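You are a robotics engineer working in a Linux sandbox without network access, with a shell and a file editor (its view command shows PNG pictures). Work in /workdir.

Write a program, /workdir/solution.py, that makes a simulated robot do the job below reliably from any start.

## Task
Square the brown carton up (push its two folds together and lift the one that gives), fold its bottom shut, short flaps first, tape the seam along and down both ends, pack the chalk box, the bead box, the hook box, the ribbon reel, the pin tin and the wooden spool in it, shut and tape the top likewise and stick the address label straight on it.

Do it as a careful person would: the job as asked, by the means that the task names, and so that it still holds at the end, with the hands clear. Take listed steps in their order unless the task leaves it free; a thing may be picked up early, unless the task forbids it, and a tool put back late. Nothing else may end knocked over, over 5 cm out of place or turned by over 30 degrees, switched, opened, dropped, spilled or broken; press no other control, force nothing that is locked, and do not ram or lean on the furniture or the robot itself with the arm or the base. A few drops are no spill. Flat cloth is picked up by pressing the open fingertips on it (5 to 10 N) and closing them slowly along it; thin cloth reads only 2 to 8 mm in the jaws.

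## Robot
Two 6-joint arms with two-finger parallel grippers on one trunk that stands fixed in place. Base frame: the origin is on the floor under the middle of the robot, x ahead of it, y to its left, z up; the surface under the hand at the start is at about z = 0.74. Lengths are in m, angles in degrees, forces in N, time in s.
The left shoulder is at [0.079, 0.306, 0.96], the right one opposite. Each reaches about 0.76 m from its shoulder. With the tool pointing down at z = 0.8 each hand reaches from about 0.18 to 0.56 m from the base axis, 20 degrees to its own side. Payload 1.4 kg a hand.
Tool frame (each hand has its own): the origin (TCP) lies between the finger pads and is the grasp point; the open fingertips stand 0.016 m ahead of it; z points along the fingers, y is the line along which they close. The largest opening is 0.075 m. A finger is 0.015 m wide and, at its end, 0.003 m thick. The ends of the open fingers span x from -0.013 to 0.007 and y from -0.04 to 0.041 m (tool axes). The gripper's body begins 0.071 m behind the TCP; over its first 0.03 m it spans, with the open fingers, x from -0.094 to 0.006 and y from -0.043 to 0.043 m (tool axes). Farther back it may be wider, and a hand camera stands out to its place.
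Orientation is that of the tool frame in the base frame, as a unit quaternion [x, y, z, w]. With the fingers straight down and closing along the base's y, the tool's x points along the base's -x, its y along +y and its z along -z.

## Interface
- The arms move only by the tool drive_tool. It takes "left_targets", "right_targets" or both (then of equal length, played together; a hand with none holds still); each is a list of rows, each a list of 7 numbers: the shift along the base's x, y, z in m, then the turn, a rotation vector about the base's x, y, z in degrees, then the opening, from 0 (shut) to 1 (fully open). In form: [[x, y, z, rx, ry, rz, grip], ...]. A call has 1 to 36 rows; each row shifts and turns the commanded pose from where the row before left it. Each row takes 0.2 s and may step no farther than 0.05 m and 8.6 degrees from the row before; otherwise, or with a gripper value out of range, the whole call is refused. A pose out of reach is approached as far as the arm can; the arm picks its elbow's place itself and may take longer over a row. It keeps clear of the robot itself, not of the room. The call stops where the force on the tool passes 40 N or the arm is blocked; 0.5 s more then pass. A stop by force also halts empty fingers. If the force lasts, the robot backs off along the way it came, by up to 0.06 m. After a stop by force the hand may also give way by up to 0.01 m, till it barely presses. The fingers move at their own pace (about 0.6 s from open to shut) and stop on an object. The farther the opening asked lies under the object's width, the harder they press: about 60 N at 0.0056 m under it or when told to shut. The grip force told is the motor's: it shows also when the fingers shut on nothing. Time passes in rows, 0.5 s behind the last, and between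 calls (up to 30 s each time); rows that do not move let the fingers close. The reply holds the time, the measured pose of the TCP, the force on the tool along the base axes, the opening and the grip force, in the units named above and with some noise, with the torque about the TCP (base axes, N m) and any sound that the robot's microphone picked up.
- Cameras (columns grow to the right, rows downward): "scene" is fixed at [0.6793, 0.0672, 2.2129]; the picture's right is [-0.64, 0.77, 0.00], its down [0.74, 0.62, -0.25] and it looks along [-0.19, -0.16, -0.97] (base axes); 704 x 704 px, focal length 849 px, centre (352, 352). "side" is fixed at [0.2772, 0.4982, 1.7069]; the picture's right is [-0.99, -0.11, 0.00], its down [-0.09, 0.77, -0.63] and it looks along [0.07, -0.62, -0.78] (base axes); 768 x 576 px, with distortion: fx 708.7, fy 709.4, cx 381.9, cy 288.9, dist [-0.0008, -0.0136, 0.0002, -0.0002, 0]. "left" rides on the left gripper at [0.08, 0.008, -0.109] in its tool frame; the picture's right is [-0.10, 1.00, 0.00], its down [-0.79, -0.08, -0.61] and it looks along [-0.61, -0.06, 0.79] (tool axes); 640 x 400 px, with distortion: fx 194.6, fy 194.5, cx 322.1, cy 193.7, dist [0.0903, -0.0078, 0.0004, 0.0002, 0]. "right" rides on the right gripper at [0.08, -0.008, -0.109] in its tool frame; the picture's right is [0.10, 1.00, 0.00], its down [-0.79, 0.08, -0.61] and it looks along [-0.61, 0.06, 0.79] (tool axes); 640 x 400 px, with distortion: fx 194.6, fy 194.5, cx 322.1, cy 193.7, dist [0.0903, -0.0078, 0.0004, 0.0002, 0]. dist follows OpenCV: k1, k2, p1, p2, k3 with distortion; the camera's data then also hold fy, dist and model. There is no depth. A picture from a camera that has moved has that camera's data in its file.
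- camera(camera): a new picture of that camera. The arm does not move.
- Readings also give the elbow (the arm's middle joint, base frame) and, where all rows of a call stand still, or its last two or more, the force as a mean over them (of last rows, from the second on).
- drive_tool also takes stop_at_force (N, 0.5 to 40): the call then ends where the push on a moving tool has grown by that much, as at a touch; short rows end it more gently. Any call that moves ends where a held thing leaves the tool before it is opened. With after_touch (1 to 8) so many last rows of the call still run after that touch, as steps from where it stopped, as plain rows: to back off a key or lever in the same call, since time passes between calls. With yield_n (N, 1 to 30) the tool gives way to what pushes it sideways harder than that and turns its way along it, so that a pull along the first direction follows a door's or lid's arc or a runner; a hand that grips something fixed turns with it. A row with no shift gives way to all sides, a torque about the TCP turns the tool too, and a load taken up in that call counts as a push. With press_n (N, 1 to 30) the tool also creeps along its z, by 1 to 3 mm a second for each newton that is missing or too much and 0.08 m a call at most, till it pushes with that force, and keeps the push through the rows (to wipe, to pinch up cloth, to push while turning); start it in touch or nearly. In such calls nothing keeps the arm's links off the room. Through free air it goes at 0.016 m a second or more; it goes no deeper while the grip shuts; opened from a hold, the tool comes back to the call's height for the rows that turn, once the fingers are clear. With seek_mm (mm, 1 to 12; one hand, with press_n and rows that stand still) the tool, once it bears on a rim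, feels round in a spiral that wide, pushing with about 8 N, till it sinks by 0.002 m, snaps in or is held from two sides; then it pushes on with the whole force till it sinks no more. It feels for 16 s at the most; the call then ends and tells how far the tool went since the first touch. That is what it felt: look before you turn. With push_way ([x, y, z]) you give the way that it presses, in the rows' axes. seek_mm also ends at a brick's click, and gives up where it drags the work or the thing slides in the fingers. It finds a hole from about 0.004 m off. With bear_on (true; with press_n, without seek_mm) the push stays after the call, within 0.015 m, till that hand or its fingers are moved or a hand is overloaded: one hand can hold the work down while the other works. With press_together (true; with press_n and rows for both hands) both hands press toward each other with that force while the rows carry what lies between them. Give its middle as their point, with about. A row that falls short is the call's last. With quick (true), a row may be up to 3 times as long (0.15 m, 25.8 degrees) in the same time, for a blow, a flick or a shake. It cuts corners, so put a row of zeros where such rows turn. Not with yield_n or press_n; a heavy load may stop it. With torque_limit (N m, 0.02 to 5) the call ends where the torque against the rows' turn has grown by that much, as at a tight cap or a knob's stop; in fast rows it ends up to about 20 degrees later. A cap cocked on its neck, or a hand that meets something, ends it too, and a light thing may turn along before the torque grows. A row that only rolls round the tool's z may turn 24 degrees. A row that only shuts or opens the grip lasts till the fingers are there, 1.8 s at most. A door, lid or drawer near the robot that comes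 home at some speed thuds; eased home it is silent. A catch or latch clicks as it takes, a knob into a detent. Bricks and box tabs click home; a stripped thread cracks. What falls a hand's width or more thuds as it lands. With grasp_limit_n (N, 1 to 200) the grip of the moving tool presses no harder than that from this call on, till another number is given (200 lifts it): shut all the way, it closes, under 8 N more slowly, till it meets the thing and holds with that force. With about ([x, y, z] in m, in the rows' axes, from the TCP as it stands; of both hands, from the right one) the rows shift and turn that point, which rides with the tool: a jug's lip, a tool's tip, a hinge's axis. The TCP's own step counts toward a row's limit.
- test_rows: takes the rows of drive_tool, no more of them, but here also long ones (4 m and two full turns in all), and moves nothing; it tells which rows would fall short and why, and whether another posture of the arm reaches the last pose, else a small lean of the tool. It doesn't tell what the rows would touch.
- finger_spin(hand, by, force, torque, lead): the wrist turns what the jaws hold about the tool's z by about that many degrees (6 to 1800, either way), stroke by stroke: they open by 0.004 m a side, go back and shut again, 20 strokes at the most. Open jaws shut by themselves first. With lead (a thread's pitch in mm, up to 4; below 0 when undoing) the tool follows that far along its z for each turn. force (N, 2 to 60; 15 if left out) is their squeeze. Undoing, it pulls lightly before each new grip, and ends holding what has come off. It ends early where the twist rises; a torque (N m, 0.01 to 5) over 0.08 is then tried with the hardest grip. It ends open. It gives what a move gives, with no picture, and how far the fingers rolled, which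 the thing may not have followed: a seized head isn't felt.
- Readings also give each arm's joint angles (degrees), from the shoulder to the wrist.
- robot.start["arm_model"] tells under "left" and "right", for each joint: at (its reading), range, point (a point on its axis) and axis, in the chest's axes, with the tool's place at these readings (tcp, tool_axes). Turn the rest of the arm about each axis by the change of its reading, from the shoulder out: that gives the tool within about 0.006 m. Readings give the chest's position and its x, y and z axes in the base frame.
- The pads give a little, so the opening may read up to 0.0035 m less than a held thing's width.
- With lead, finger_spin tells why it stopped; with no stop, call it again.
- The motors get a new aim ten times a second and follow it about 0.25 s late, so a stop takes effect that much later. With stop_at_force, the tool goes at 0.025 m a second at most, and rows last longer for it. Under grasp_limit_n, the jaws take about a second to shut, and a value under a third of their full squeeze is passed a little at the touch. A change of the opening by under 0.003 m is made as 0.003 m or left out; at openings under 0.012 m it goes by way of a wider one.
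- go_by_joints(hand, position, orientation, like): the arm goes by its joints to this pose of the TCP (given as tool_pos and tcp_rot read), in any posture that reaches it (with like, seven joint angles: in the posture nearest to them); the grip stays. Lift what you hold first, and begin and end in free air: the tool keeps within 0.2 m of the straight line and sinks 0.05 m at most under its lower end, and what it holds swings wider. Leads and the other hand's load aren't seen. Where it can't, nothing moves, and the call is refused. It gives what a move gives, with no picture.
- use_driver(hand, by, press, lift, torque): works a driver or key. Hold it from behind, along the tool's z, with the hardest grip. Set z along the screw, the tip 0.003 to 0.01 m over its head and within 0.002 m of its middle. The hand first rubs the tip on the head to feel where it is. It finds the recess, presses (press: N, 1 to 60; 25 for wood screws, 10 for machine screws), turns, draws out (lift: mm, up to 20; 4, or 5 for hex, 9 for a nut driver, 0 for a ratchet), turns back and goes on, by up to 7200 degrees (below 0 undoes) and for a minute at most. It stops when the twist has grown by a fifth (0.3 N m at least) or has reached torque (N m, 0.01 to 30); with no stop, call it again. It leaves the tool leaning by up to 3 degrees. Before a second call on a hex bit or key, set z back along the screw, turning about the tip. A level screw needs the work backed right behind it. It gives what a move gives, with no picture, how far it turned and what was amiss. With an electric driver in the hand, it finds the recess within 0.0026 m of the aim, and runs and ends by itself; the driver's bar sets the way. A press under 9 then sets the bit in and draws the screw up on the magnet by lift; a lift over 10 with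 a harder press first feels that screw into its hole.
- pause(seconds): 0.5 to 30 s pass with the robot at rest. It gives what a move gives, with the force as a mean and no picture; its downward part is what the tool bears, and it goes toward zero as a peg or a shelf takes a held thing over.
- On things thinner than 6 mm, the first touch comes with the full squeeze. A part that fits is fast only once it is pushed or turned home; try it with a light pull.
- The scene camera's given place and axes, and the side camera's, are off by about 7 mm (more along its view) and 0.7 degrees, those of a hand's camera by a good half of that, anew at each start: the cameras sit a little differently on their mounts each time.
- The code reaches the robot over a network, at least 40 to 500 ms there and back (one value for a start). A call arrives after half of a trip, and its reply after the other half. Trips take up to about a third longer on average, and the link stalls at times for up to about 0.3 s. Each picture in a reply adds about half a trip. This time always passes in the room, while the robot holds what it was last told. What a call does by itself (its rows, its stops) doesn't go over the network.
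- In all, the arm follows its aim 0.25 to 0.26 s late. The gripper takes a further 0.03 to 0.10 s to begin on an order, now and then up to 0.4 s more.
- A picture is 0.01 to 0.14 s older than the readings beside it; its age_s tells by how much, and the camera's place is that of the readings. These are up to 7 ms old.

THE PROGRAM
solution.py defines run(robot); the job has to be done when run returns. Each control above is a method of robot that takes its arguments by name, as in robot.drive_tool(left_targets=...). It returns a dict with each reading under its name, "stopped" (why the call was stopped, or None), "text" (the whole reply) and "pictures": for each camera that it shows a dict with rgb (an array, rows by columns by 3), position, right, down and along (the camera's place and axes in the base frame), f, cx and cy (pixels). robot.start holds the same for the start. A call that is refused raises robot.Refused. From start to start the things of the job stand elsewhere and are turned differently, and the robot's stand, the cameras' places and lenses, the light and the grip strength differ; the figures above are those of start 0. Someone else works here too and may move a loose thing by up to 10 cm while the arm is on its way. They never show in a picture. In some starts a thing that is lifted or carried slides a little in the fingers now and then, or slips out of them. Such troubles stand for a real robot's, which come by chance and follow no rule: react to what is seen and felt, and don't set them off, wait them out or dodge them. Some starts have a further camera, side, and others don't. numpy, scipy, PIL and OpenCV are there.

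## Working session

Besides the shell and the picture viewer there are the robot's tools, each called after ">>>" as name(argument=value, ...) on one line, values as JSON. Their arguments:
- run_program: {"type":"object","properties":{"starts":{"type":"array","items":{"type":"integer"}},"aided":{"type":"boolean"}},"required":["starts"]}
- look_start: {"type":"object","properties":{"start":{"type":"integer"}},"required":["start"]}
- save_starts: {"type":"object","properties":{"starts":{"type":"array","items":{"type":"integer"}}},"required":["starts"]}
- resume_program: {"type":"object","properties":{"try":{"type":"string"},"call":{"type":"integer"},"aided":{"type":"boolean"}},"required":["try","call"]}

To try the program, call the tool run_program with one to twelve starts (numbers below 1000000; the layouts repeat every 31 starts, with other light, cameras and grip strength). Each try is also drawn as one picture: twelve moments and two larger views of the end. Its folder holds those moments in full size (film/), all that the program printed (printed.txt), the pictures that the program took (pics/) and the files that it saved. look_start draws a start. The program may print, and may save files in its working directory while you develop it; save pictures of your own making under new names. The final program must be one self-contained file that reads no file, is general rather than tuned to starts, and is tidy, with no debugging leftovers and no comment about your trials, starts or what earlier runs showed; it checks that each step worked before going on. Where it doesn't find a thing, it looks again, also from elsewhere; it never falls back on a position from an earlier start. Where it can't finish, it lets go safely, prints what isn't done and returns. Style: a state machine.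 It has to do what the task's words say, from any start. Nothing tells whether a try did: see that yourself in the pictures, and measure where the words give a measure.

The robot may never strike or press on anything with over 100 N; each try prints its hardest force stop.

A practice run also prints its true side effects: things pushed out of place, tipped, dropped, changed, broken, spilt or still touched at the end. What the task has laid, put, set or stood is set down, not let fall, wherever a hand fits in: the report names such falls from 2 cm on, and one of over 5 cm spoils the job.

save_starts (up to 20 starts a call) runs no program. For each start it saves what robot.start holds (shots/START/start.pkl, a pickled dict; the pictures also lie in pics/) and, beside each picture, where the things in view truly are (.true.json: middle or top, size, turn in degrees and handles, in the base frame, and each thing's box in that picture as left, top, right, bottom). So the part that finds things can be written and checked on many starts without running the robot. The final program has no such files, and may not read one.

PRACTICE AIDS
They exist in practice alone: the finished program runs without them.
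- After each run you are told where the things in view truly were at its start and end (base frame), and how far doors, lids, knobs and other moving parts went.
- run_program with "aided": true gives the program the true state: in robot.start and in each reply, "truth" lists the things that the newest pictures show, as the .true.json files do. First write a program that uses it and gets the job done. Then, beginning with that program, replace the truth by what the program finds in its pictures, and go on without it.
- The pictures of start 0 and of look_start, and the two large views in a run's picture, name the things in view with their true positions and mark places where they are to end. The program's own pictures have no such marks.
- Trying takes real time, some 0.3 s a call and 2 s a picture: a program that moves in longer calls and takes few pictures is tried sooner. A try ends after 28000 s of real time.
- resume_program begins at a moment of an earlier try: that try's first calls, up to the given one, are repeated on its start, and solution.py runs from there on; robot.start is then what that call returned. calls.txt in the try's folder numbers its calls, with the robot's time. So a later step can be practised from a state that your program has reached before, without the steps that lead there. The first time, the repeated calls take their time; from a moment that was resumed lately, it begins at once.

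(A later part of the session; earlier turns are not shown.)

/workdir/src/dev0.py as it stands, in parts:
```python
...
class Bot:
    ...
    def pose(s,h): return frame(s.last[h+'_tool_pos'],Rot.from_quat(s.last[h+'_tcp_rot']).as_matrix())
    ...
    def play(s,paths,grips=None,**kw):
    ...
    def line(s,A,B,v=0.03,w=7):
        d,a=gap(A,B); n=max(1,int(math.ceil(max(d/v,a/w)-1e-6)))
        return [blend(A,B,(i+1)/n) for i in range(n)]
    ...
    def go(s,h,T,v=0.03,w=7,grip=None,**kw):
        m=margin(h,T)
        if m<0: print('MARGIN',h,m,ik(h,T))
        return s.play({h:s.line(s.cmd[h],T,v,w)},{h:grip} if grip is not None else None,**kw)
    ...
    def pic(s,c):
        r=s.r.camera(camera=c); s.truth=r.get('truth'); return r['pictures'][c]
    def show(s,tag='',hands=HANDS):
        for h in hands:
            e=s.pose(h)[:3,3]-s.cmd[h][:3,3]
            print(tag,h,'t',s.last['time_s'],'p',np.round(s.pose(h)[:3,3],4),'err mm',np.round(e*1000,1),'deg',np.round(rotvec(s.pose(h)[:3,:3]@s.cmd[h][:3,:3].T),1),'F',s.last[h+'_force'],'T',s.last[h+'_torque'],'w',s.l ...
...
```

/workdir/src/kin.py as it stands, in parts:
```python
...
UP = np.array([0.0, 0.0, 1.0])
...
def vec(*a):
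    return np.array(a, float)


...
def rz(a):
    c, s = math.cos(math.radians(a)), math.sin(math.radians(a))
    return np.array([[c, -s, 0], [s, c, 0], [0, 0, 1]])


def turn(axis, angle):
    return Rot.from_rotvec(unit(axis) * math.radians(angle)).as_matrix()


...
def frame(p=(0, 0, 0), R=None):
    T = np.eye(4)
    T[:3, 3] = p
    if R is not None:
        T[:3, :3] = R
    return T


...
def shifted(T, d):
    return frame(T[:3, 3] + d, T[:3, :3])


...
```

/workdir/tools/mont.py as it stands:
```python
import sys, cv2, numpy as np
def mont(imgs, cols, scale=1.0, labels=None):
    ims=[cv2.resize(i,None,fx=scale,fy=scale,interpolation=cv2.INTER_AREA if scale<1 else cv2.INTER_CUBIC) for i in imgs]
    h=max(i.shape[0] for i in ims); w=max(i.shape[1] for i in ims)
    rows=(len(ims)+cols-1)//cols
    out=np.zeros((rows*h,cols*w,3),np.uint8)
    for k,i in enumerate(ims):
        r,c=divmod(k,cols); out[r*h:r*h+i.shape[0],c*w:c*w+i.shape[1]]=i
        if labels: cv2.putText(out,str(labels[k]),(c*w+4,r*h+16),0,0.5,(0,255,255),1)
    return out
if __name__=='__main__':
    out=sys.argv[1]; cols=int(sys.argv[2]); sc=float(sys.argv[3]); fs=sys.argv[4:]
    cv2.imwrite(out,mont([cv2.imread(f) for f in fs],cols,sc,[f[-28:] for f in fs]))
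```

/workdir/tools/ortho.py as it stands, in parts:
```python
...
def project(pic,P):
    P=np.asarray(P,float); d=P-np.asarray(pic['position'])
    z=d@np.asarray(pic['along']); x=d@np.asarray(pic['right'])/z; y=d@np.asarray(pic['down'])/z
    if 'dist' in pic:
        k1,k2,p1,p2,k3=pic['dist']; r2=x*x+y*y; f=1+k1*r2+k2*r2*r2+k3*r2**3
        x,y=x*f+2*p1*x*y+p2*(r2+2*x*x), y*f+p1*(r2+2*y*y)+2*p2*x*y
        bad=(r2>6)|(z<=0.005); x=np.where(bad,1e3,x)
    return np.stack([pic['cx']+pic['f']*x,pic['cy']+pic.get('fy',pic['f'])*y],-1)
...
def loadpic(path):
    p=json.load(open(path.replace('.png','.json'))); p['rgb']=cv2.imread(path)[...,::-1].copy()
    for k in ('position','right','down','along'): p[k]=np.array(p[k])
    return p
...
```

>>> run_program(starts=[16], aided=true)

```text
start 16: the program ran to its end; ended at 28 s after 22 calls; force stops 0; side effects: np carton left is still touched; np carton right is still touched; np carton back is still touched; picture: runs/008_start16/film.png
truly, at the start (base frame, m): brown carton middle [0.431, -0.122, 0.742], turned -86.0 degrees; chalk box middle [0.266, 0.022, 0.752], turned -166.0 degrees; brown carton inside top [0.387, -0.125, 0.818], turned -86.0 degrees; bead box middle [0.279, 0.111, 0.757], turned 15.0 degrees; hook box middle [0.496, 0.079, 0.75], turned 34.0 degrees; ribbon reel middle [0.31, 0.235, 0.754], turned 18.0 degrees; pin tin middle [0.382, 0.17, 0.753], turned -86.0 degrees; wooden spool middle [0.418, 0.228, 0.76], turned -174.0 degrees; address label middle [0.594, 0.14, 0.815], turned -86.0 degrees; brown carton left bottom flap middle [0.344, -0.093, 0.748], turned to 0.0 degrees (shut 90.0, open 0.0); brown carton front bottom flap middle [0.343, -0.128,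 0.742], turned to 0.0 degrees (shut 90.0, open 0.0); spool rod middle [0.377, 0.305, 0.794], turned -86.0 degrees; brown carton left wall middle [0.429, -0.087, 0.748], turned to 2.0 degrees (shut 90.0, open 0.0); brown carton back bottom flap middle [0.353, -0.278, 0.751], turned to 0.0 degrees (shut 90.0, open 0.0); cone holder middle [0.284, 0.294, 0.757], turned -86.0 degrees; spool rod middle [0.418, 0.308, 0.794], turned -86.0 degrees
truly, at the end (base frame, m): brown carton middle [0.431, -0.119, 0.742], turned -85.0 degrees; chalk box middle [0.266, 0.022, 0.752], turned -166.0 degrees; brown carton inside top [0.386, -0.123, 0.818], turned -85.0 degrees; bead box middle [0.279, 0.111, 0.757], turned 15.0 degrees; hook box middle [0.496, 0.079, 0.75], turned 34.0 degrees; ribbon reel middle [0.31, 0.235, 0.754], turned 18.0 degrees; pin tin middle [0.382, 0.17, 0.753], turned -86.0 degrees; wooden spool middle [0.418, 0.228, 0.76], turned -174.0 degrees; address label middle [0.594, 0.14, 0.815], turned -86.0 degrees; brown carton left wall middle [0.428, -0.084, 0.748], turned to 2.0 degrees (shut 90.0, open 0.0); brown carton left top flap middle [0.512, -0.077, 0.748], turned to 0.0 degrees (shut 90.0, open 0.0); brown carton back wall middle [0.443, -0.269, 0.751], turned to 178.0 degrees (shut 90.0, open 0.0); brown carton left bottom flap middle [0.343, -0.092, 0.748], turned to 0.0 degrees (shut 90.0, open 0.0); red tape gun middle [0.483, -0.52, 0.769], turned 14.0 degrees; brown carton front top flap middle [0.519, -0.112, 0.742], turned to 0.0 degrees (shut 90.0, open 0.0); brown carton back bottom flap middle [0.355, -0.276, 0.751], turned to 0.0 degrees (shut 90.0, open 0.0)
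truly, parts that move: brown carton left bottom flap turns from 90 (shut) to 0 (open) degrees: 0 at the start, 0 to 0 on the way, 0 at the end; brown carton front bottom flap turns from 90 (shut) to 0 (open) degrees: 0 at the start, 0 to 0 on the way, 0 at the end; brown carton left wall turns from 90 (shut) to 0 (open) degrees: 2 at the start, 2 to 2 on the way, 2 at the end; brown carton back bottom flap turns from 90 (shut) to 0 (open) degrees: 0 at the start, 0 to 0 on the way, 0 at the end; brown carton back wall turns from 90 (shut) to 0 (open) degrees: 178 at the start, 178 to 178 on the way, 178 at the end; brown carton back top flap turns from 90 (shut) to 0 (open) degrees: 0 at the start, 0 to 0 on the way, 0 at the end; brown carton left top flap turns from 90 (shut) to 0 (open) degrees: 0 at the start, 0 to 0 on the way, 0 at the end; brown carton front top flap turns from 90 (shut) to 0 (open) degrees: 0 at the start, 0 to 0 on the way, 0 at the end
T [-0.05, 0.04, 0.05] w 0.0749 q [-21.  41. 102.  29.   3.  64.]
in1 left t 21.1 p [ 0.424  -0.0014  0.7653] err mm [ 0.7 -0.8  0.3] deg [-0.3 -0.2 -0.1] F [-1.2, 1.2, 1.2] T [0.02, -0.05, -0.02] w 0.0749 q [-36.  46.  91.  23. -21.  46.]
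in1 right t 21.1 p [ 0.4499 -0.3969  0.7619] err mm [ 0.3 -1.7 -2. ] deg [-0.3  0.1  0.1] F [1.9, -2.0, 1.9] T [-0.02, 0.13, 0.07] w 0.0749 q [-21.  40. 103.  29.   3.  64.]
in2 left t 22.1 p [ 0.4237 -0.0041  0.7656] err mm [ 0.3 -1.5  0.6] deg [-0.3 -0.2 -0.3] F [-0.6, 1.4, 0.8] T [-0.02, 0.01, -0.06] w 0.0749 q [-36.  46.  91.  23. -21.  46.]
in2 right t 22.1 p [ 0.4497 -0.3954  0.7619] err mm [ 0.3 -3.2 -2. ] deg [-0.5  0.1  0.3] F [0.7, -1.5, 1.5] T [-0.06, 0.12, 0.05] w 0.0749 q [-21.  40. 103.  29.   3.  65.]
in3 left t 23.1 p [ 0.4245 -0.0063  0.7653] err mm [ 0.9 -1.7  0.3] deg [-0.5 -0.3 -0.3] F [-1.7, 1.2, 0.9] T [-0.02, -0.05, -0.02] w 0.0749 q [-36.  47.  90.  23. -21.  46.]
in3 right t 23.1 p [ 0.4501 -0.3919  0.7621] err mm [ 0.9 -2.7 -1.8] deg [-0.6  0.2  0.1] F [1.6, -0.8, -0.1] T [-0.02, 0.02, 0.0] w 0.0749 q [-20.  40. 103.  29.   3.  65.]
in4 left t 24.0 p [ 0.4242 -0.0068  0.7651] err mm [ 0.5 -0.2  0.1] deg [-0.2 -0.3 -0.1] F [-1.3, 1.0, 0.2] T [0.01, -0.06, 0.0] w 0.0749 q [-36.  47.  90.  23. -21.  46.]
in4 right t 24.0 p [ 0.4507 -0.3901  0.7622] err mm [ 1.7 -3.9 -1.7] deg [-1.   0.1 -0.4] F [1.1, -3.8, 1.4] T [-0.01, 0.01, -0.02] w 0.0749 q [-20.  40. 104.  28.   2.  66.]
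in5 left t 25.0 p [ 0.4239 -0.0071  0.7649] err mm [ 0.1  1.5 -0.1] deg [ 0.  -0.1  0.1] F [-2.0, 2.3, 2.7] T [-0.03, -0.05, 0.07] w 0.0749 q [-37.  47.  90.  24. -21.  46.]
in5 right t 25.0 p [ 0.4512 -0.3888  0.7621] err mm [ 2.5 -5.6 -1.8] deg [-1.5  0.  -0.7] F [-0.5, -3.4, 1.5] T [-0.01, -0.06, -0.08] w 0.0749 q [-19.  40. 104.  28.   2.  67.]
in6 left t 25.9 p [ 0.424  -0.0077  0.7647] err mm [ 0.   2.9 -0.3] deg [0.5 0.1 0.2] F [-2.2, 3.9, 3.8] T [-0.01, -0.14, 0.09] w 0.0749 q [-37.  47.  89.  24. -20.  45.]
in6 right t 25.9 p [ 0.4515 -0.3884  0.7622] err mm [ 3.  -8.1 -1.7] deg [-1.9 -0.1 -0.8] F [1.6, -3.1, 2.2] T [0.01, -0.04, -0.12] w 0.0749 q [-19.  39. 105.  28.   1.  67.]
in7 left t 26.9 p [ 0.4238 -0.0082  0.7648] err mm [-0.3  4.4 -0.2] deg [1.  0.  0.6] F [-1.3, 3.0, 4.2] T [0.0, -0.07, 0.08] w 0.0749 q [-37.  48.  89.  25. -20.  45.]
in7 right t 26.9 p [ 0.4517 -0.3878  0.7621] err mm [  3.4 -10.5  -1.8] deg [-2.5 -0.3 -0.8] F [1.6, -5.7, 3.5] T [0.0, -0.03, -0.04] w 0.0749 q [-19.  39. 105.  27.   1.  67.]
```

```bash
cd /workdir; cat > tools/last.sh <<'E'
#!/bin/bash
# montage of the last run's pictures: last.sh cols scale [grep pattern] [tail n]
cd /workdir; d=${D:-$(ls -d runs/* | sort -V | tail -1)}; echo $d
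python3 tools/mont.py v/a.png $1 $2 $(ls $d/pics/*.png | sort -V | grep -v /000_ | grep -E "${3:-.}" | tail -${4:-100})
E
chmod +x tools/last.sh; tools/last.sh 3 0.8
```

```text
runs/008_start16
```

View /workdir/v/a.png

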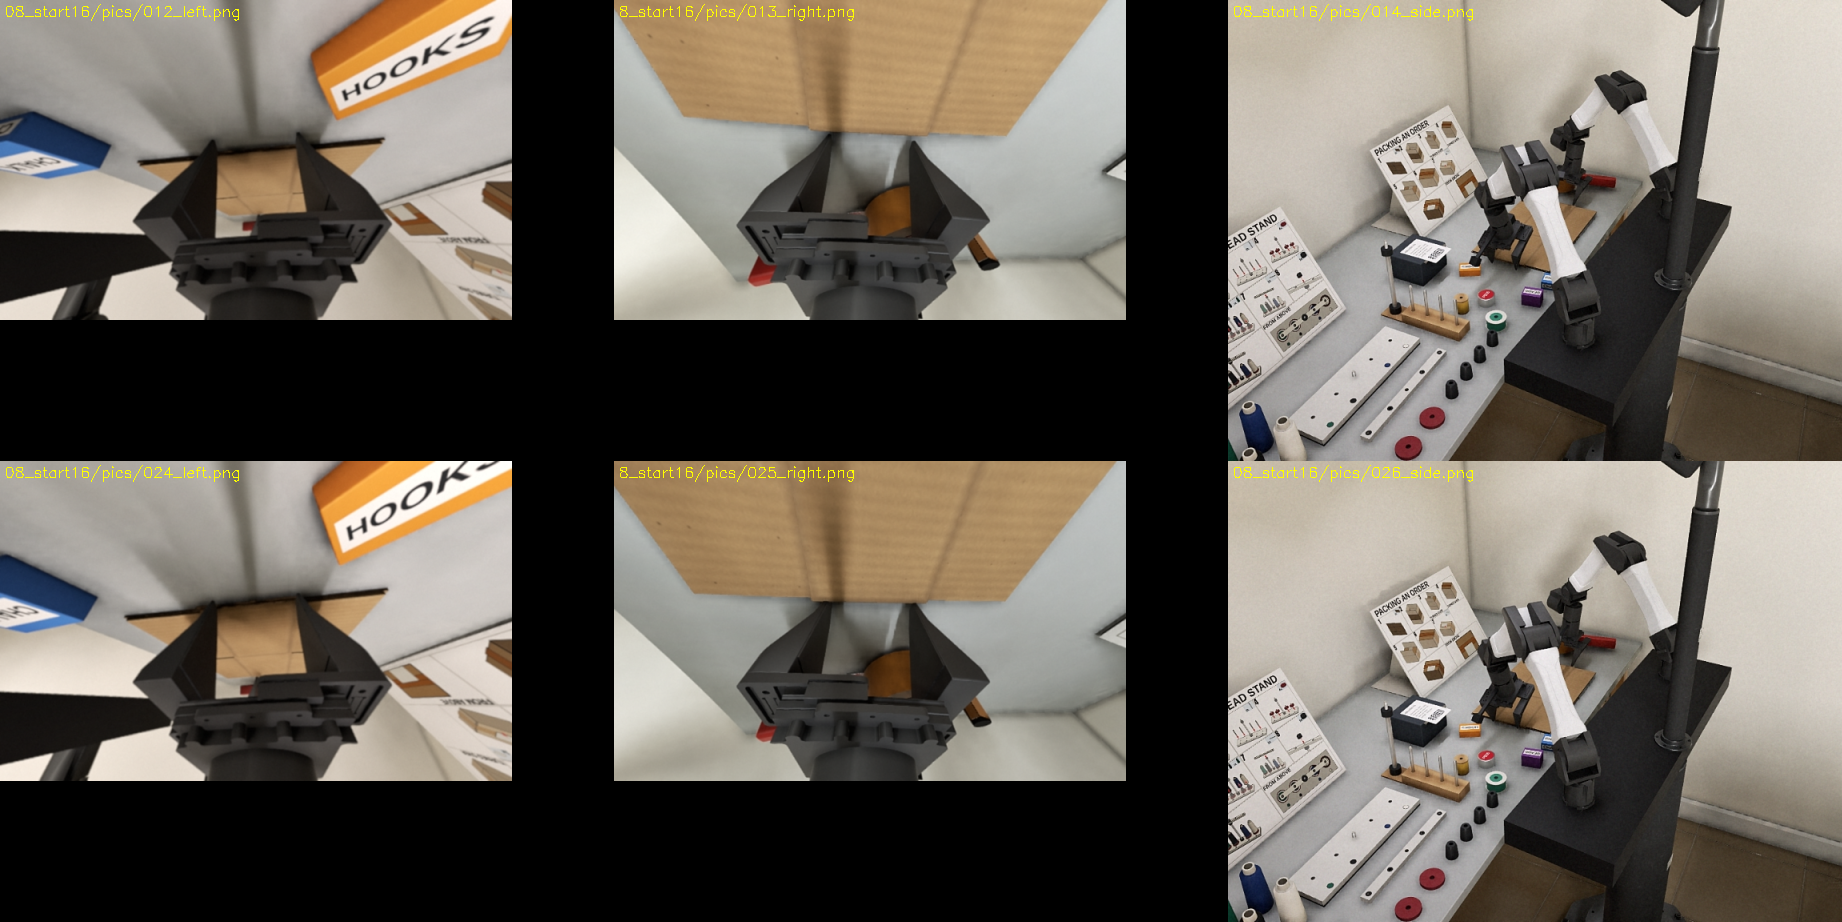

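```bash
cd /workdir; cat >> src/dev0.py <<'E'
def truth(b,pat='carton'):
    for t in b.truth or []:
        if pat in t['name']:
            print('   ',t['name'].replace('brown carton','C'),t.get('centre',t.get('top')),t.get('now',''),t.get('yaw',''),t.get('tilt',''),end=';')
    print()
E
cat > solution.py <<'E'
import sys; sys.path.insert(0,'/workdir/src')
from dev0 import *
def run(robot):
    b=Bot(robot)
    e=rz(-85)@vec(1,0,0); f=np.cross(UP,e)
    T0=b.cmd['right']
    def at(a): return shifted(T0,0.15*(e*(math.cos(math.radians(a))-1)+UP*(math.sin(math.radians(a))-0.03)))
    a0=2
    for a1 in (20,45,70,90):
        b.play({'right':[at(a) for a in np.linspace(a0,a1,9)[1:]]}); a0=a1
        b.show('a%d'%a1,['right']); b.pic('side'); b.pic('right'); b.pic('left'); truth(b,'wall')
    b.go('right',shifted(b.cmd['right'],0.05*e+0.0*UP),v=0.004); b.pic('side'); truth(b,'wall')
    b.go('right',shifted(b.cmd['right'],0.06*e+0.0*UP),v=0.004); b.pic('side'); truth(b,'wall')
    robot.pause(seconds=5); b.pic('side'); truth(b,'wall')
E
```

```text
(no output)
```

>>> resume_program(try="008_start16", call=19, aided=true)

```text
start 16: the program ran to its end; ended at 55 s after 22 calls; force stops 0; side effects: np carton right is still touched; np carton back is still touched; np carton left is still touched; np carton left top is still touched; picture: runs/009_start16/film.png
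truly, at the start (base frame, m): brown carton middle [0.431, -0.122, 0.742], turned -86.0 degrees; chalk box middle [0.266, 0.022, 0.752], turned -166.0 degrees; brown carton inside top [0.387, -0.125, 0.818], turned -86.0 degrees; bead box middle [0.279, 0.111, 0.757], turned 15.0 degrees; hook box middle [0.496, 0.079, 0.75], turned 34.0 degrees; ribbon reel middle [0.31, 0.235, 0.754], turned 18.0 degrees; pin tin middle [0.382, 0.17, 0.753], turned -86.0 degrees; wooden spool middle [0.418, 0.228, 0.76], turned -174.0 degrees; address label middle [0.594, 0.14, 0.815], turned -86.0 degrees; brown carton left bottom flap middle [0.344, -0.093, 0.748], turned to 0.0 degrees (shut 90.0, open 0.0); brown carton front bottom flap middle [0.343, -0.128, 0.742], turned to 0.0 degrees (shut 90.0, open 0.0); spool rod middle [0.377, 0.305, 0.794], turned -86.0 degrees; brown carton left wall middle [0.429, -0.087, 0.748], turned to 2.0 degrees (shut 90.0, open 0.0); brown carton back bottom flap middle [0.353, -0.278, 0.751], turned to 0.0 degrees (shut 90.0, open 0.0); cone holder middle [0.284, 0.294, 0.757], turned -86.0 degrees; spool rod middle [0.418, 0.308, 0.794], turned -86.0 degrees
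truly, at the end (base frame, m): brown carton middle [0.429, -0.099, 0.785], turned -86.0 degrees; chalk box middle [0.263, 0.029, 0.752], turned -156.0 degrees; brown carton inside top [0.382, -0.072, 0.856], turned -86.0 degrees; bead box middle [0.279, 0.111, 0.757], turned 15.0 degrees; hook box middle [0.496, 0.079, 0.75], turned 34.0 degrees; ribbon reel middle [0.31, 0.235, 0.754], turned 18.0 degrees; pin tin middle [0.382, 0.17, 0.753], turned -86.0 degrees; wooden spool middle [0.418, 0.228, 0.76], turned -174.0 degrees; address label middle [0.594, 0.14, 0.815], turned -86.0 degrees; brown carton left wall middle [0.426, -0.064, 0.777], turned to 2.0 degrees (shut 90.0, open 0.0); brown carton left top flap middle [0.511, -0.059, 0.777], turned to 0.5 degrees (shut 90.0, open 0.0); brown carton back wall middle [0.438, -0.232, 0.853], turned to 178.0 degrees (shut 90.0, open 0.0); brown carton left bottom flap middle [0.342, -0.07, 0.777], turned to 0.0 degrees (shut 90.0, open 0.0); brown carton front top flap middle [0.517, -0.093, 0.785], turned to -0.3 degrees (shut 90.0, open 0.0); brown carton front bottom flap middle [0.34, -0.105, 0.785], turned to -0.0 degrees (shut 90.0, open 0.0); brown carton back bottom flap middle [0.349, -0.239, 0.853], turned to 0.0 degrees (shut 90.0, open 0.0)
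truly, parts that move: brown carton left bottom flap turns from 90 (shut) to 0 (open) degrees: 0 at the start, 0 to 0 on the way, 0 at the end; brown carton front bottom flap turns from 90 (shut) to 0 (open) degrees: 0 at the start, 0 to 0 on the way, -0 at the end; brown carton left wall turns from 90 (shut) to 0 (open) degrees: 2 at the start, 2 to 2.1 on the way, 2 at the end; brown carton back bottom flap turns from 90 (shut) to 0 (open) degrees: 0 at the start, 0 to 0 on the way, 0 at the end; brown carton back wall turns from 90 (shut) to 0 (open) degrees: 178 at the start, 178 to 178 on the way, 178 at the end; brown carton back top flap turns from 90 (shut) to 0 (open) degrees: 0 at the start, 0 to 0 on the way, 0 at the end; brown carton left top flap turns from 90 (shut) to 0 (open) degrees: 0 at the start, 0 to 0.5 on the way, 0.5 at the end; brown carton front top flap turns from 90 (shut) to 0 (open) degrees: 0 at the start, -0.3 to 0 on the way, -0.3 at the end
a20 right t 29.3 p [ 0.4522 -0.3822  0.8074] err mm [ 1.3 -3.4 -1.4] deg [-1.2 -0.2  0.4] F [0.3, -4.3, -1.8] T [-0.05, -0.04, 0.04] w 0.0749 q [-18.  33. 103.  34.  -0.  68.]
    C left wall [0.428, -0.082, 0.757] 2.0  ;    C back wall [0.443, -0.265, 0.782] 178.0  ;
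a45 right t 32.9 p [ 0.4514 -0.3631  0.8612] err mm [  3.5 -19.1  -2.4] deg [-5.5 -0.8  0.4] F [0.3, -11.0, 1.2] T [-0.11, 0.0, 0.18] w 0.0749 q [-13.  25. 102.  43.  -5.  72.]
    C left wall [0.428, -0.075, 0.768] 2.0  ;    C back wall [0.443, -0.252, 0.819] 178.0  ;
a70 right t 36.4 p [ 0.4517 -0.3293  0.8966] err mm [  8.6 -39.8  -1.9] deg [-11.6  -2.    0.4] F [1.2, -17.9, 6.0] T [-0.25, 0.08, 0.43] w 0.0749 q [ -5.  19. 101.  48. -12.  78.]
    C left wall [0.428, -0.057, 0.774] 2.1  ;    C back wall [0.443, -0.228, 0.843] 178.0  ;
a90 right t 40.0 p [ 0.449  -0.2983  0.9097] err mm [ 10.4 -59.9   2.2] deg [-17.7  -2.8  -0.2] F [2.3, -24.4, 10.5] T [-0.33, 0.17, 0.58] w 0.0749 q [  3.  18. 100.  51. -20.  86.]
    C left wall [0.425, -0.036, 0.777] 2.1  ;    C back wall [0.439, -0.204, 0.852] 178.0  ;
    C left wall [0.425, -0.036, 0.776] 2.1  ;    C back wall [0.438, -0.205, 0.851] 178.0  ;
    C left wall [0.426, -0.064, 0.777] 2.0  ;    C back wall [0.438, -0.232, 0.853] 178.0  ;
    C left wall [0.426, -0.064, 0.777] 2.0  ;    C back wall [0.438, -0.232, 0.853] 178.0  ;
```

```bash
cd /workdir; tools/last.sh 3 0.7
```

```text
runs/009_start16
```

View /workdir/v/a.png

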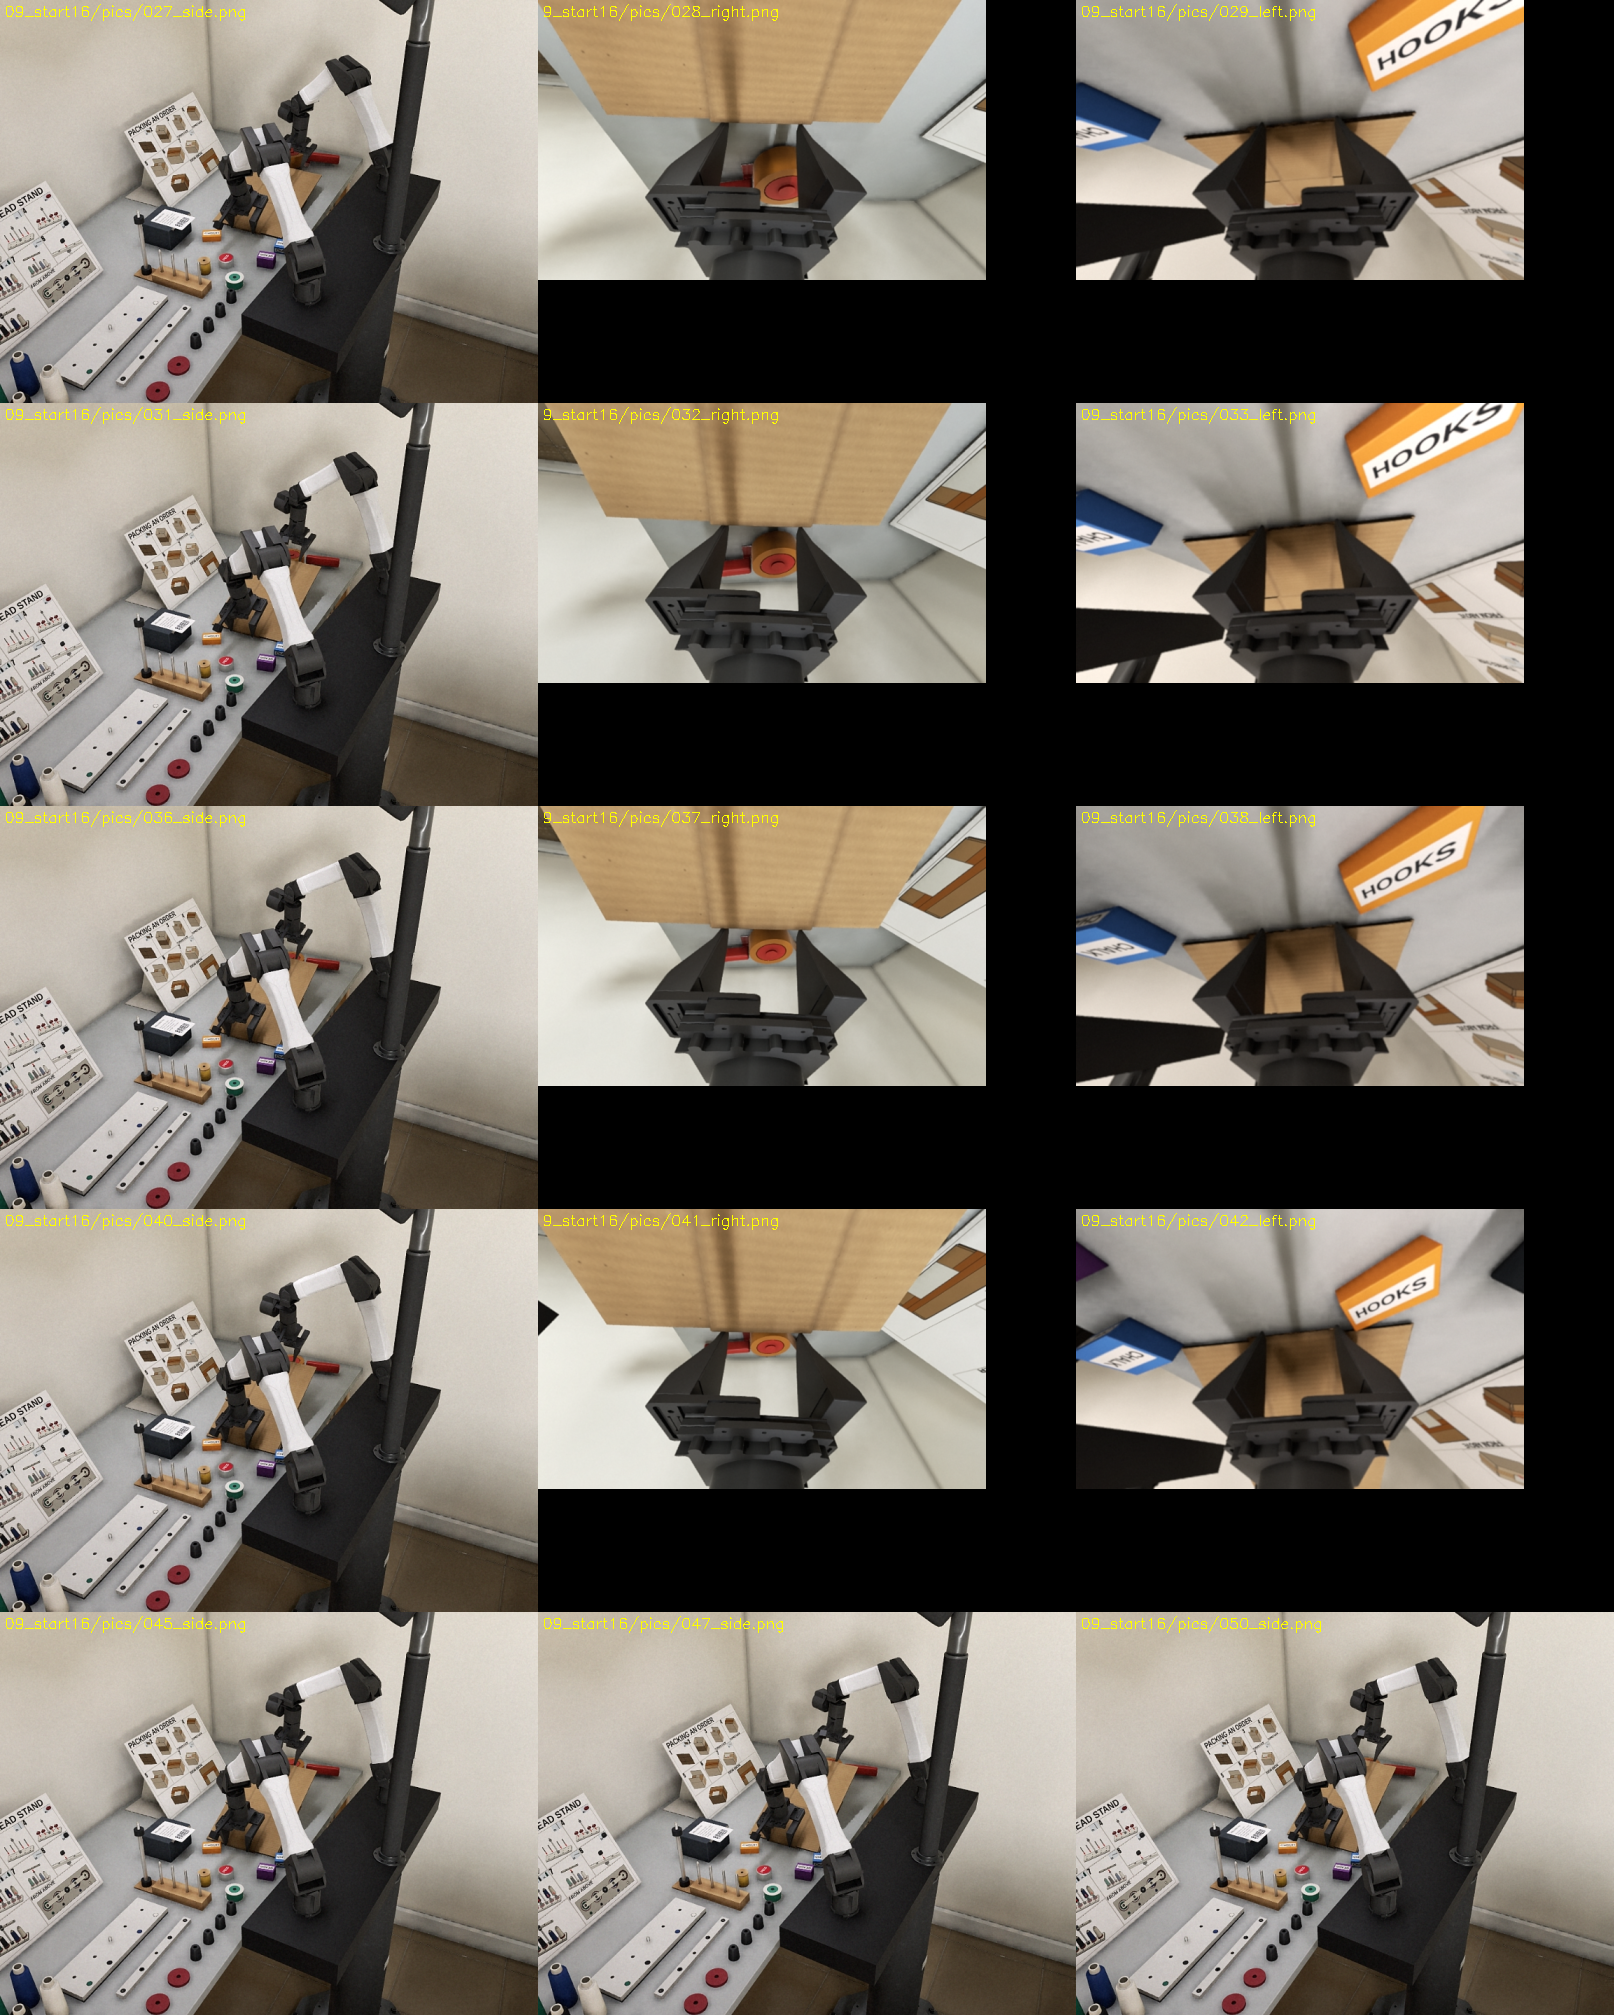

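```bash
cd /workdir; cat > solution.py <<'E'
import sys; sys.path.insert(0,'/workdir/src')
from dev0 import *
def run(robot):
    b=Bot(robot)
    e=rz(-85)@vec(1,0,0); f=np.cross(UP,e)
    for i in range(8):
        L=b.cmd['left']; R=b.cmd['right']
        L2=frame(L[:3,3]+0.006*e,turn(f,1.4)@L[:3,:3]); R2=frame(R[:3,3]-0.009*e,turn(f,-2.6)@R[:3,:3])
        b.play({'left':b.line(L,L2,0.003),'right':b.line(R,R2,0.003)})
        r=b.pic('right'); print(i,np.round(b.pose('left')[:3,3],4),np.round(b.pose('left')[:3,2],2),b.last['left_force'],np.round(b.pose('right')[:3,3],4),np.round(b.pose('right')[:3,2],2),b.last['right_force'],end=''); truth(b,'wall')
    b.pic('left')
E
```

```text
(no output)
```

>>> resume_program(try="008_start16", call=19, aided=true)

```text
start 16: the program ran to its end; ended at 42 s after 17 calls; force stops 0; side effects: np carton left is still touched; np carton left top is still touched; np carton back is still touched; picture: runs/010_start16/film.png
truly, at the start (base frame, m): brown carton middle [0.431, -0.122, 0.742], turned -86.0 degrees; chalk box middle [0.266, 0.022, 0.752], turned -166.0 degrees; brown carton inside top [0.387, -0.125, 0.818], turned -86.0 degrees; bead box middle [0.279, 0.111, 0.757], turned 15.0 degrees; hook box middle [0.496, 0.079, 0.75], turned 34.0 degrees; ribbon reel middle [0.31, 0.235, 0.754], turned 18.0 degrees; pin tin middle [0.382, 0.17, 0.753], turned -86.0 degrees; wooden spool middle [0.418, 0.228, 0.76], turned -174.0 degrees; address label middle [0.594, 0.14, 0.815], turned -86.0 degrees; brown carton left bottom flap middle [0.344, -0.093, 0.748], turned to 0.0 degrees (shut 90.0, open 0.0); brown carton front bottom flap middle [0.343, -0.128, 0.742], turned to 0.0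 degrees (shut 90.0, open 0.0); spool rod middle [0.377, 0.305, 0.794], turned -86.0 degrees; brown carton left wall middle [0.429, -0.087, 0.748], turned to 2.0 degrees (shut 90.0, open 0.0); brown carton back bottom flap middle [0.353, -0.278, 0.751], turned to 0.0 degrees (shut 90.0, open 0.0); cone holder middle [0.284, 0.294, 0.757], turned -86.0 degrees; spool rod middle [0.418, 0.308, 0.794], turned -86.0 degrees
truly, at the end (base frame, m): brown carton middle [0.429, -0.071, 0.742], turned -86.0 degrees; chalk box middle [0.26, 0.031, 0.752], turned -149.0 degrees; brown carton inside top [0.385, -0.074, 0.818], turned -86.0 degrees; bead box middle [0.279, 0.111, 0.757], turned 15.0 degrees; hook box middle [0.496, 0.079, 0.75], turned 34.0 degrees; ribbon reel middle [0.31, 0.235, 0.754], turned 18.0 degrees; pin tin middle [0.382, 0.17, 0.753], turned -86.0 degrees; wooden spool middle [0.418, 0.228, 0.76], turned -174.0 degrees; address label middle [0.594, 0.14, 0.815], turned -86.0 degrees; brown carton left wall middle [0.427, -0.036, 0.748], turned to 2.0 degrees (shut 90.0, open 0.0); brown carton left top flap middle [0.511, -0.029, 0.748], turned to 0.2 degrees (shut 90.0, open 0.0); brown carton front top flap middle [0.518, -0.064, 0.742], turned to 0.0 degrees (shut 90.0, open 0.0); brown carton left bottom flap middle [0.342, -0.042, 0.748], turned to 0.0 degrees (shut 90.0, open 0.0); brown carton front bottom flap middle [0.341, -0.077, 0.742], turned to 0.1 degrees (shut 90.0, open 0.0); brown carton back wall middle [0.441, -0.22, 0.751], turned to 178.0 degrees (shut 90.0, open 0.0); brown carton back bottom flap middle [0.352, -0.227, 0.751], turned to 0.0 degrees (shut 90.0, open 0.0)
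truly, parts that move: brown carton left bottom flap turns from 90 (shut) to 0 (open) degrees: 0 at the start, 0 to 0 on the way, 0 at the end; brown carton front bottom flap turns from 90 (shut) to 0 (open) degrees: 0 at the start, 0 to 0.1 on the way, 0.1 at the end; brown carton left wall turns from 90 (shut) to 0 (open) degrees: 2 at the start, 2 to 2 on the way, 2 at the end; brown carton back bottom flap turns from 90 (shut) to 0 (open) degrees: 0 at the start, 0 to 0 on the way, 0 at the end; brown carton left top flap turns from 90 (shut) to 0 (open) degrees: 0 at the start, 0 to 0.2 on the way, 0.2 at the end; brown carton back wall turns from 90 (shut) to 0 (open) degrees: 178 at the start, 178 to 178 on the way, 178 at the end; brown carton front top flap turns from 90 (shut) to 0 (open) degrees: 0 at the start, 0 to 0.2 on the way, 0 at the end; brown carton back top flap turns from 90 (shut) to 0 (open) degrees: 0 at the start, 0 to 0 on the way, 0 at the end
0 [ 0.424  -0.0089  0.7644] [ 0.04 -0.41 -0.91] [-2.2, 4.6, 4.3] [ 0.4524 -0.3849  0.7628] [ 0.16 -0.11 -0.98] [-0.1, -7.6, 5.3]    C left wall [0.428, -0.084, 0.748] 2.0  ;    C back wall [0.443, -0.268, 0.751] 178.0  ;
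1 [ 0.4242 -0.0109  0.7638] [ 0.04 -0.38 -0.92] [-3.4, 6.1, 5.3] [ 0.4527 -0.3829  0.7639] [ 0.17 -0.19 -0.97] [-0.3, -9.1, 5.7]    C left wall [0.428, -0.083, 0.748] 2.0  ;    C back wall [0.443, -0.267, 0.751] 178.0  ;
2 [ 0.4244 -0.013   0.764 ] [ 0.03 -0.34 -0.94] [-2.2, 7.7, 6.9] [ 0.4529 -0.3799  0.7645] [ 0.17 -0.27 -0.95] [-1.4, -11.6, 8.6]    C left wall [0.428, -0.083, 0.748] 2.0  ;    C back wall [0.444, -0.267, 0.751] 178.0  ;
3 [ 0.424  -0.0147  0.7651] [ 0.03 -0.3  -0.95] [-0.6, 6.5, 6.9] [ 0.4526 -0.3736  0.7657] [ 0.18 -0.32 -0.93] [0.8, -12.2, 3.6]    C left wall [0.428, -0.078, 0.748] 2.0  ;    C back wall [0.444, -0.262, 0.751] 178.0  ;
4 [ 0.4239 -0.0201  0.7655] [ 0.03 -0.27 -0.96] [-1.2, 5.5, 8.5] [ 0.4529 -0.3623  0.7669] [ 0.19 -0.36 -0.92] [1.3, -9.8, 3.0]    C left wall [0.428, -0.067, 0.748] 2.0  ;    C back wall [0.444, -0.252, 0.751] 178.0  ;
5 [ 0.4249 -0.0328  0.7668] [ 0.02 -0.27 -0.96] [-1.6, 5.4, 6.9] [ 0.4513 -0.3475  0.767 ] [ 0.19 -0.37 -0.91] [0.2, -7.8, 2.7]    C left wall [0.427, -0.053, 0.748] 2.0  ;    C back wall [0.442, -0.237, 0.751] 178.0  ;
6 [ 0.4261 -0.039   0.7669] [ 0.02 -0.26 -0.97] [-2.4, 5.4, 6.9] [ 0.4512 -0.338   0.7674] [ 0.19 -0.4  -0.9 ] [3.0, -7.7, 3.4]    C left wall [0.427, -0.044, 0.748] 2.0  ;    C back wall [0.442, -0.229, 0.751] 178.0  ;
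7 [ 0.427  -0.0426  0.7667] [ 0.02 -0.22 -0.97] [-2.0, 5.2, 7.6] [ 0.4496 -0.328   0.7681] [ 0.19 -0.44 -0.88] [1.5, -8.1, 2.6]    C left wall [0.427, -0.036, 0.748] 2.0  ;    C back wall [0.441, -0.22, 0.751] 178.0  ;
```

```bash
cd /workdir; head -16 runs/008_start16/printed.txt | cut -c1-260; cat > /tmp/v.py <<'E'
import sys; sys.path.insert(0,'/workdir/src'); sys.path.insert(0,'/workdir/tools')
from dev0 import *
from ortho import project, loadpic
from mont import mont
c=vec(0.431,-0.122,0.74); e=rz(-86)@vec(1,0,0); f=np.cross(UP,e)
ims=[]
for fn in ('012_left','013_right'):
    p=loadpic('runs/008_start16/pics/%s.png'%fn); h=fn[4:]
    im=cv2.resize(p['rgb'][:250,100:540,::-1],None,fx=3,fy=3,interpolation=cv2.INTER_CUBIC)
    def ln(a,b,col):
        uv=(project(p,np.linspace(a,b,30))-[100,0])*3
        cv2.polylines(im,[uv.astype(np.int32)],False,col,1)
    for s in (-0.125,-0.05,0.05,0.125): ln(c-0.11*e+s*f+0.007*UP,c+0.26*e+s*f+0.012*UP,(0,255,0))
    ln(c-0.11*e-0.125*f+0.007*UP,c-0.11*e+0.125*f+0.007*UP,(0,255,0));ln(c+0.26*e-0.125*f+0.012*UP,c+0.26*e+0.125*f+0.012*UP,(0,255,0))
    ims.append(im)
cv2.imwrite('v/a.png',mont(ims,1))
E
python3 /tmp/v.py
```

```text
[[-6.12170649e-02  9.97564050e-01  3.34430350e-02]
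 [ 8.75444815e-01  6.97564737e-02 -4.78257682e-01]
 [-4.79425539e-01  2.69422458e-18 -8.77582562e-01]] [[-6.97564737e-02  9.86527354e-01  1.47979103e-01]
 [ 9.97564050e-01  6.89847127e-02  1.03477069e-02]
 [ 3.46944695e-18  1.48340453e-01 -9.88936353e-01]]
above left t 9.7 p [0.4232 0.0037 0.7909] err mm [0.9 1.  0.9] deg [0.4 0.  0.3] F [0.0, -0.4, 1.6] T [0.01, 0.0, 0.02] w 0.0749 q [-35.  43.  91.  27. -21.  47.]
above right t 9.7 p [ 0.4509 -0.4011  0.7913] err mm [0.4 0.2 1.3] deg [-0.2  0.1  0.6] F [0.4, -0.6, 0.0] T [0.01, -0.03, -0.01] w 0.0749 q [-22.  37. 101.  34.   4.  64.]
STOPPED stopped in row 12 (left hand): the force on the tool changed by as much as was asked; the commanded pose now lies on the row's line, as far along as the tool got
touch left t 12.8 p [0.423  0.0034 0.763 ] err mm [0. 0. 0.] deg [0. 0. 0.] F [-0.2, -0.1, 3.6] T [0.03, -0.12, 0.01] w 0.0749 q [-36.  46.  92.  23. -21.  47.]
lift left t 13.8 p [0.4228 0.003  0.7634] err mm [-0.2 -0.4 -1.6] deg [0. 0. 0.] F [-0.1, 0.7, 1.7] T [0.02, -0.08, 0.01] w 0.0749 q [-36.  46.  92.  23. -21.  47.]
STOPPED stopped in row 13 (right hand): the force on the tool changed by as much as was asked; the commanded pose now lies on the row's line, as far along as the tool got
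touch right t 17.1 p [ 0.45   -0.4012  0.7619] err mm [0. 0. 0.] deg [0. 0. 0.] F [1.2, -1.2, 2.7] T [0.0, 0.17, 0.05] w 0.0749 q [-22.  41. 102.  29.   4.  64.]
lift right t 18.0 p [ 0.4502 -0.4009  0.7621] err mm [ 0.2  0.3 -1.8] deg [0. 0. 0.] F [-0.5, -1.3, 1.8] T [-0.05, 0.05, 0.04] w 0.0749 q [-22.  41. 102.  29.   4.  64.]
in0 left t 20.2 p [0.4234 0.0012 0.7641] err mm [ 0.3 -0.2 -0.9] deg [-0.1 -0.2 -0.1] F [-1.7, 1.6, 0.5] T [-0.02, -0.02, -0.02] w 0.0749 q [-36.  46.  92.  23. -21.  47.]
in0 right t 20.2 p [ 0.4504 -0.399   0.7624] err mm [ 0.6 -0.8 -1.5] deg [-0.3  0.1  0.1] F [1.6, -1.6, 1.9] T [-0.05, 0.04, 0.05] w 0.0749 q [-21.  41. 102.  29.   3.  64.]
in1 left t 21.1 p [ 0.424  -0.0014  0.7653] err mm [ 0.7 -0.8  0.3] deg [-0.3 -0.2 -0.1] F [-1.2, 1.2, 1.2] T [0.02, -0.05, -0.02] w 0.0749 q [-36.  46.  91.  23. -21.  46.]/tmp/v.py:12: RuntimeWarning: invalid value encountered in cast
  cv2.polylines(im,[uv.astype(np.int32)],False,col,1)
```

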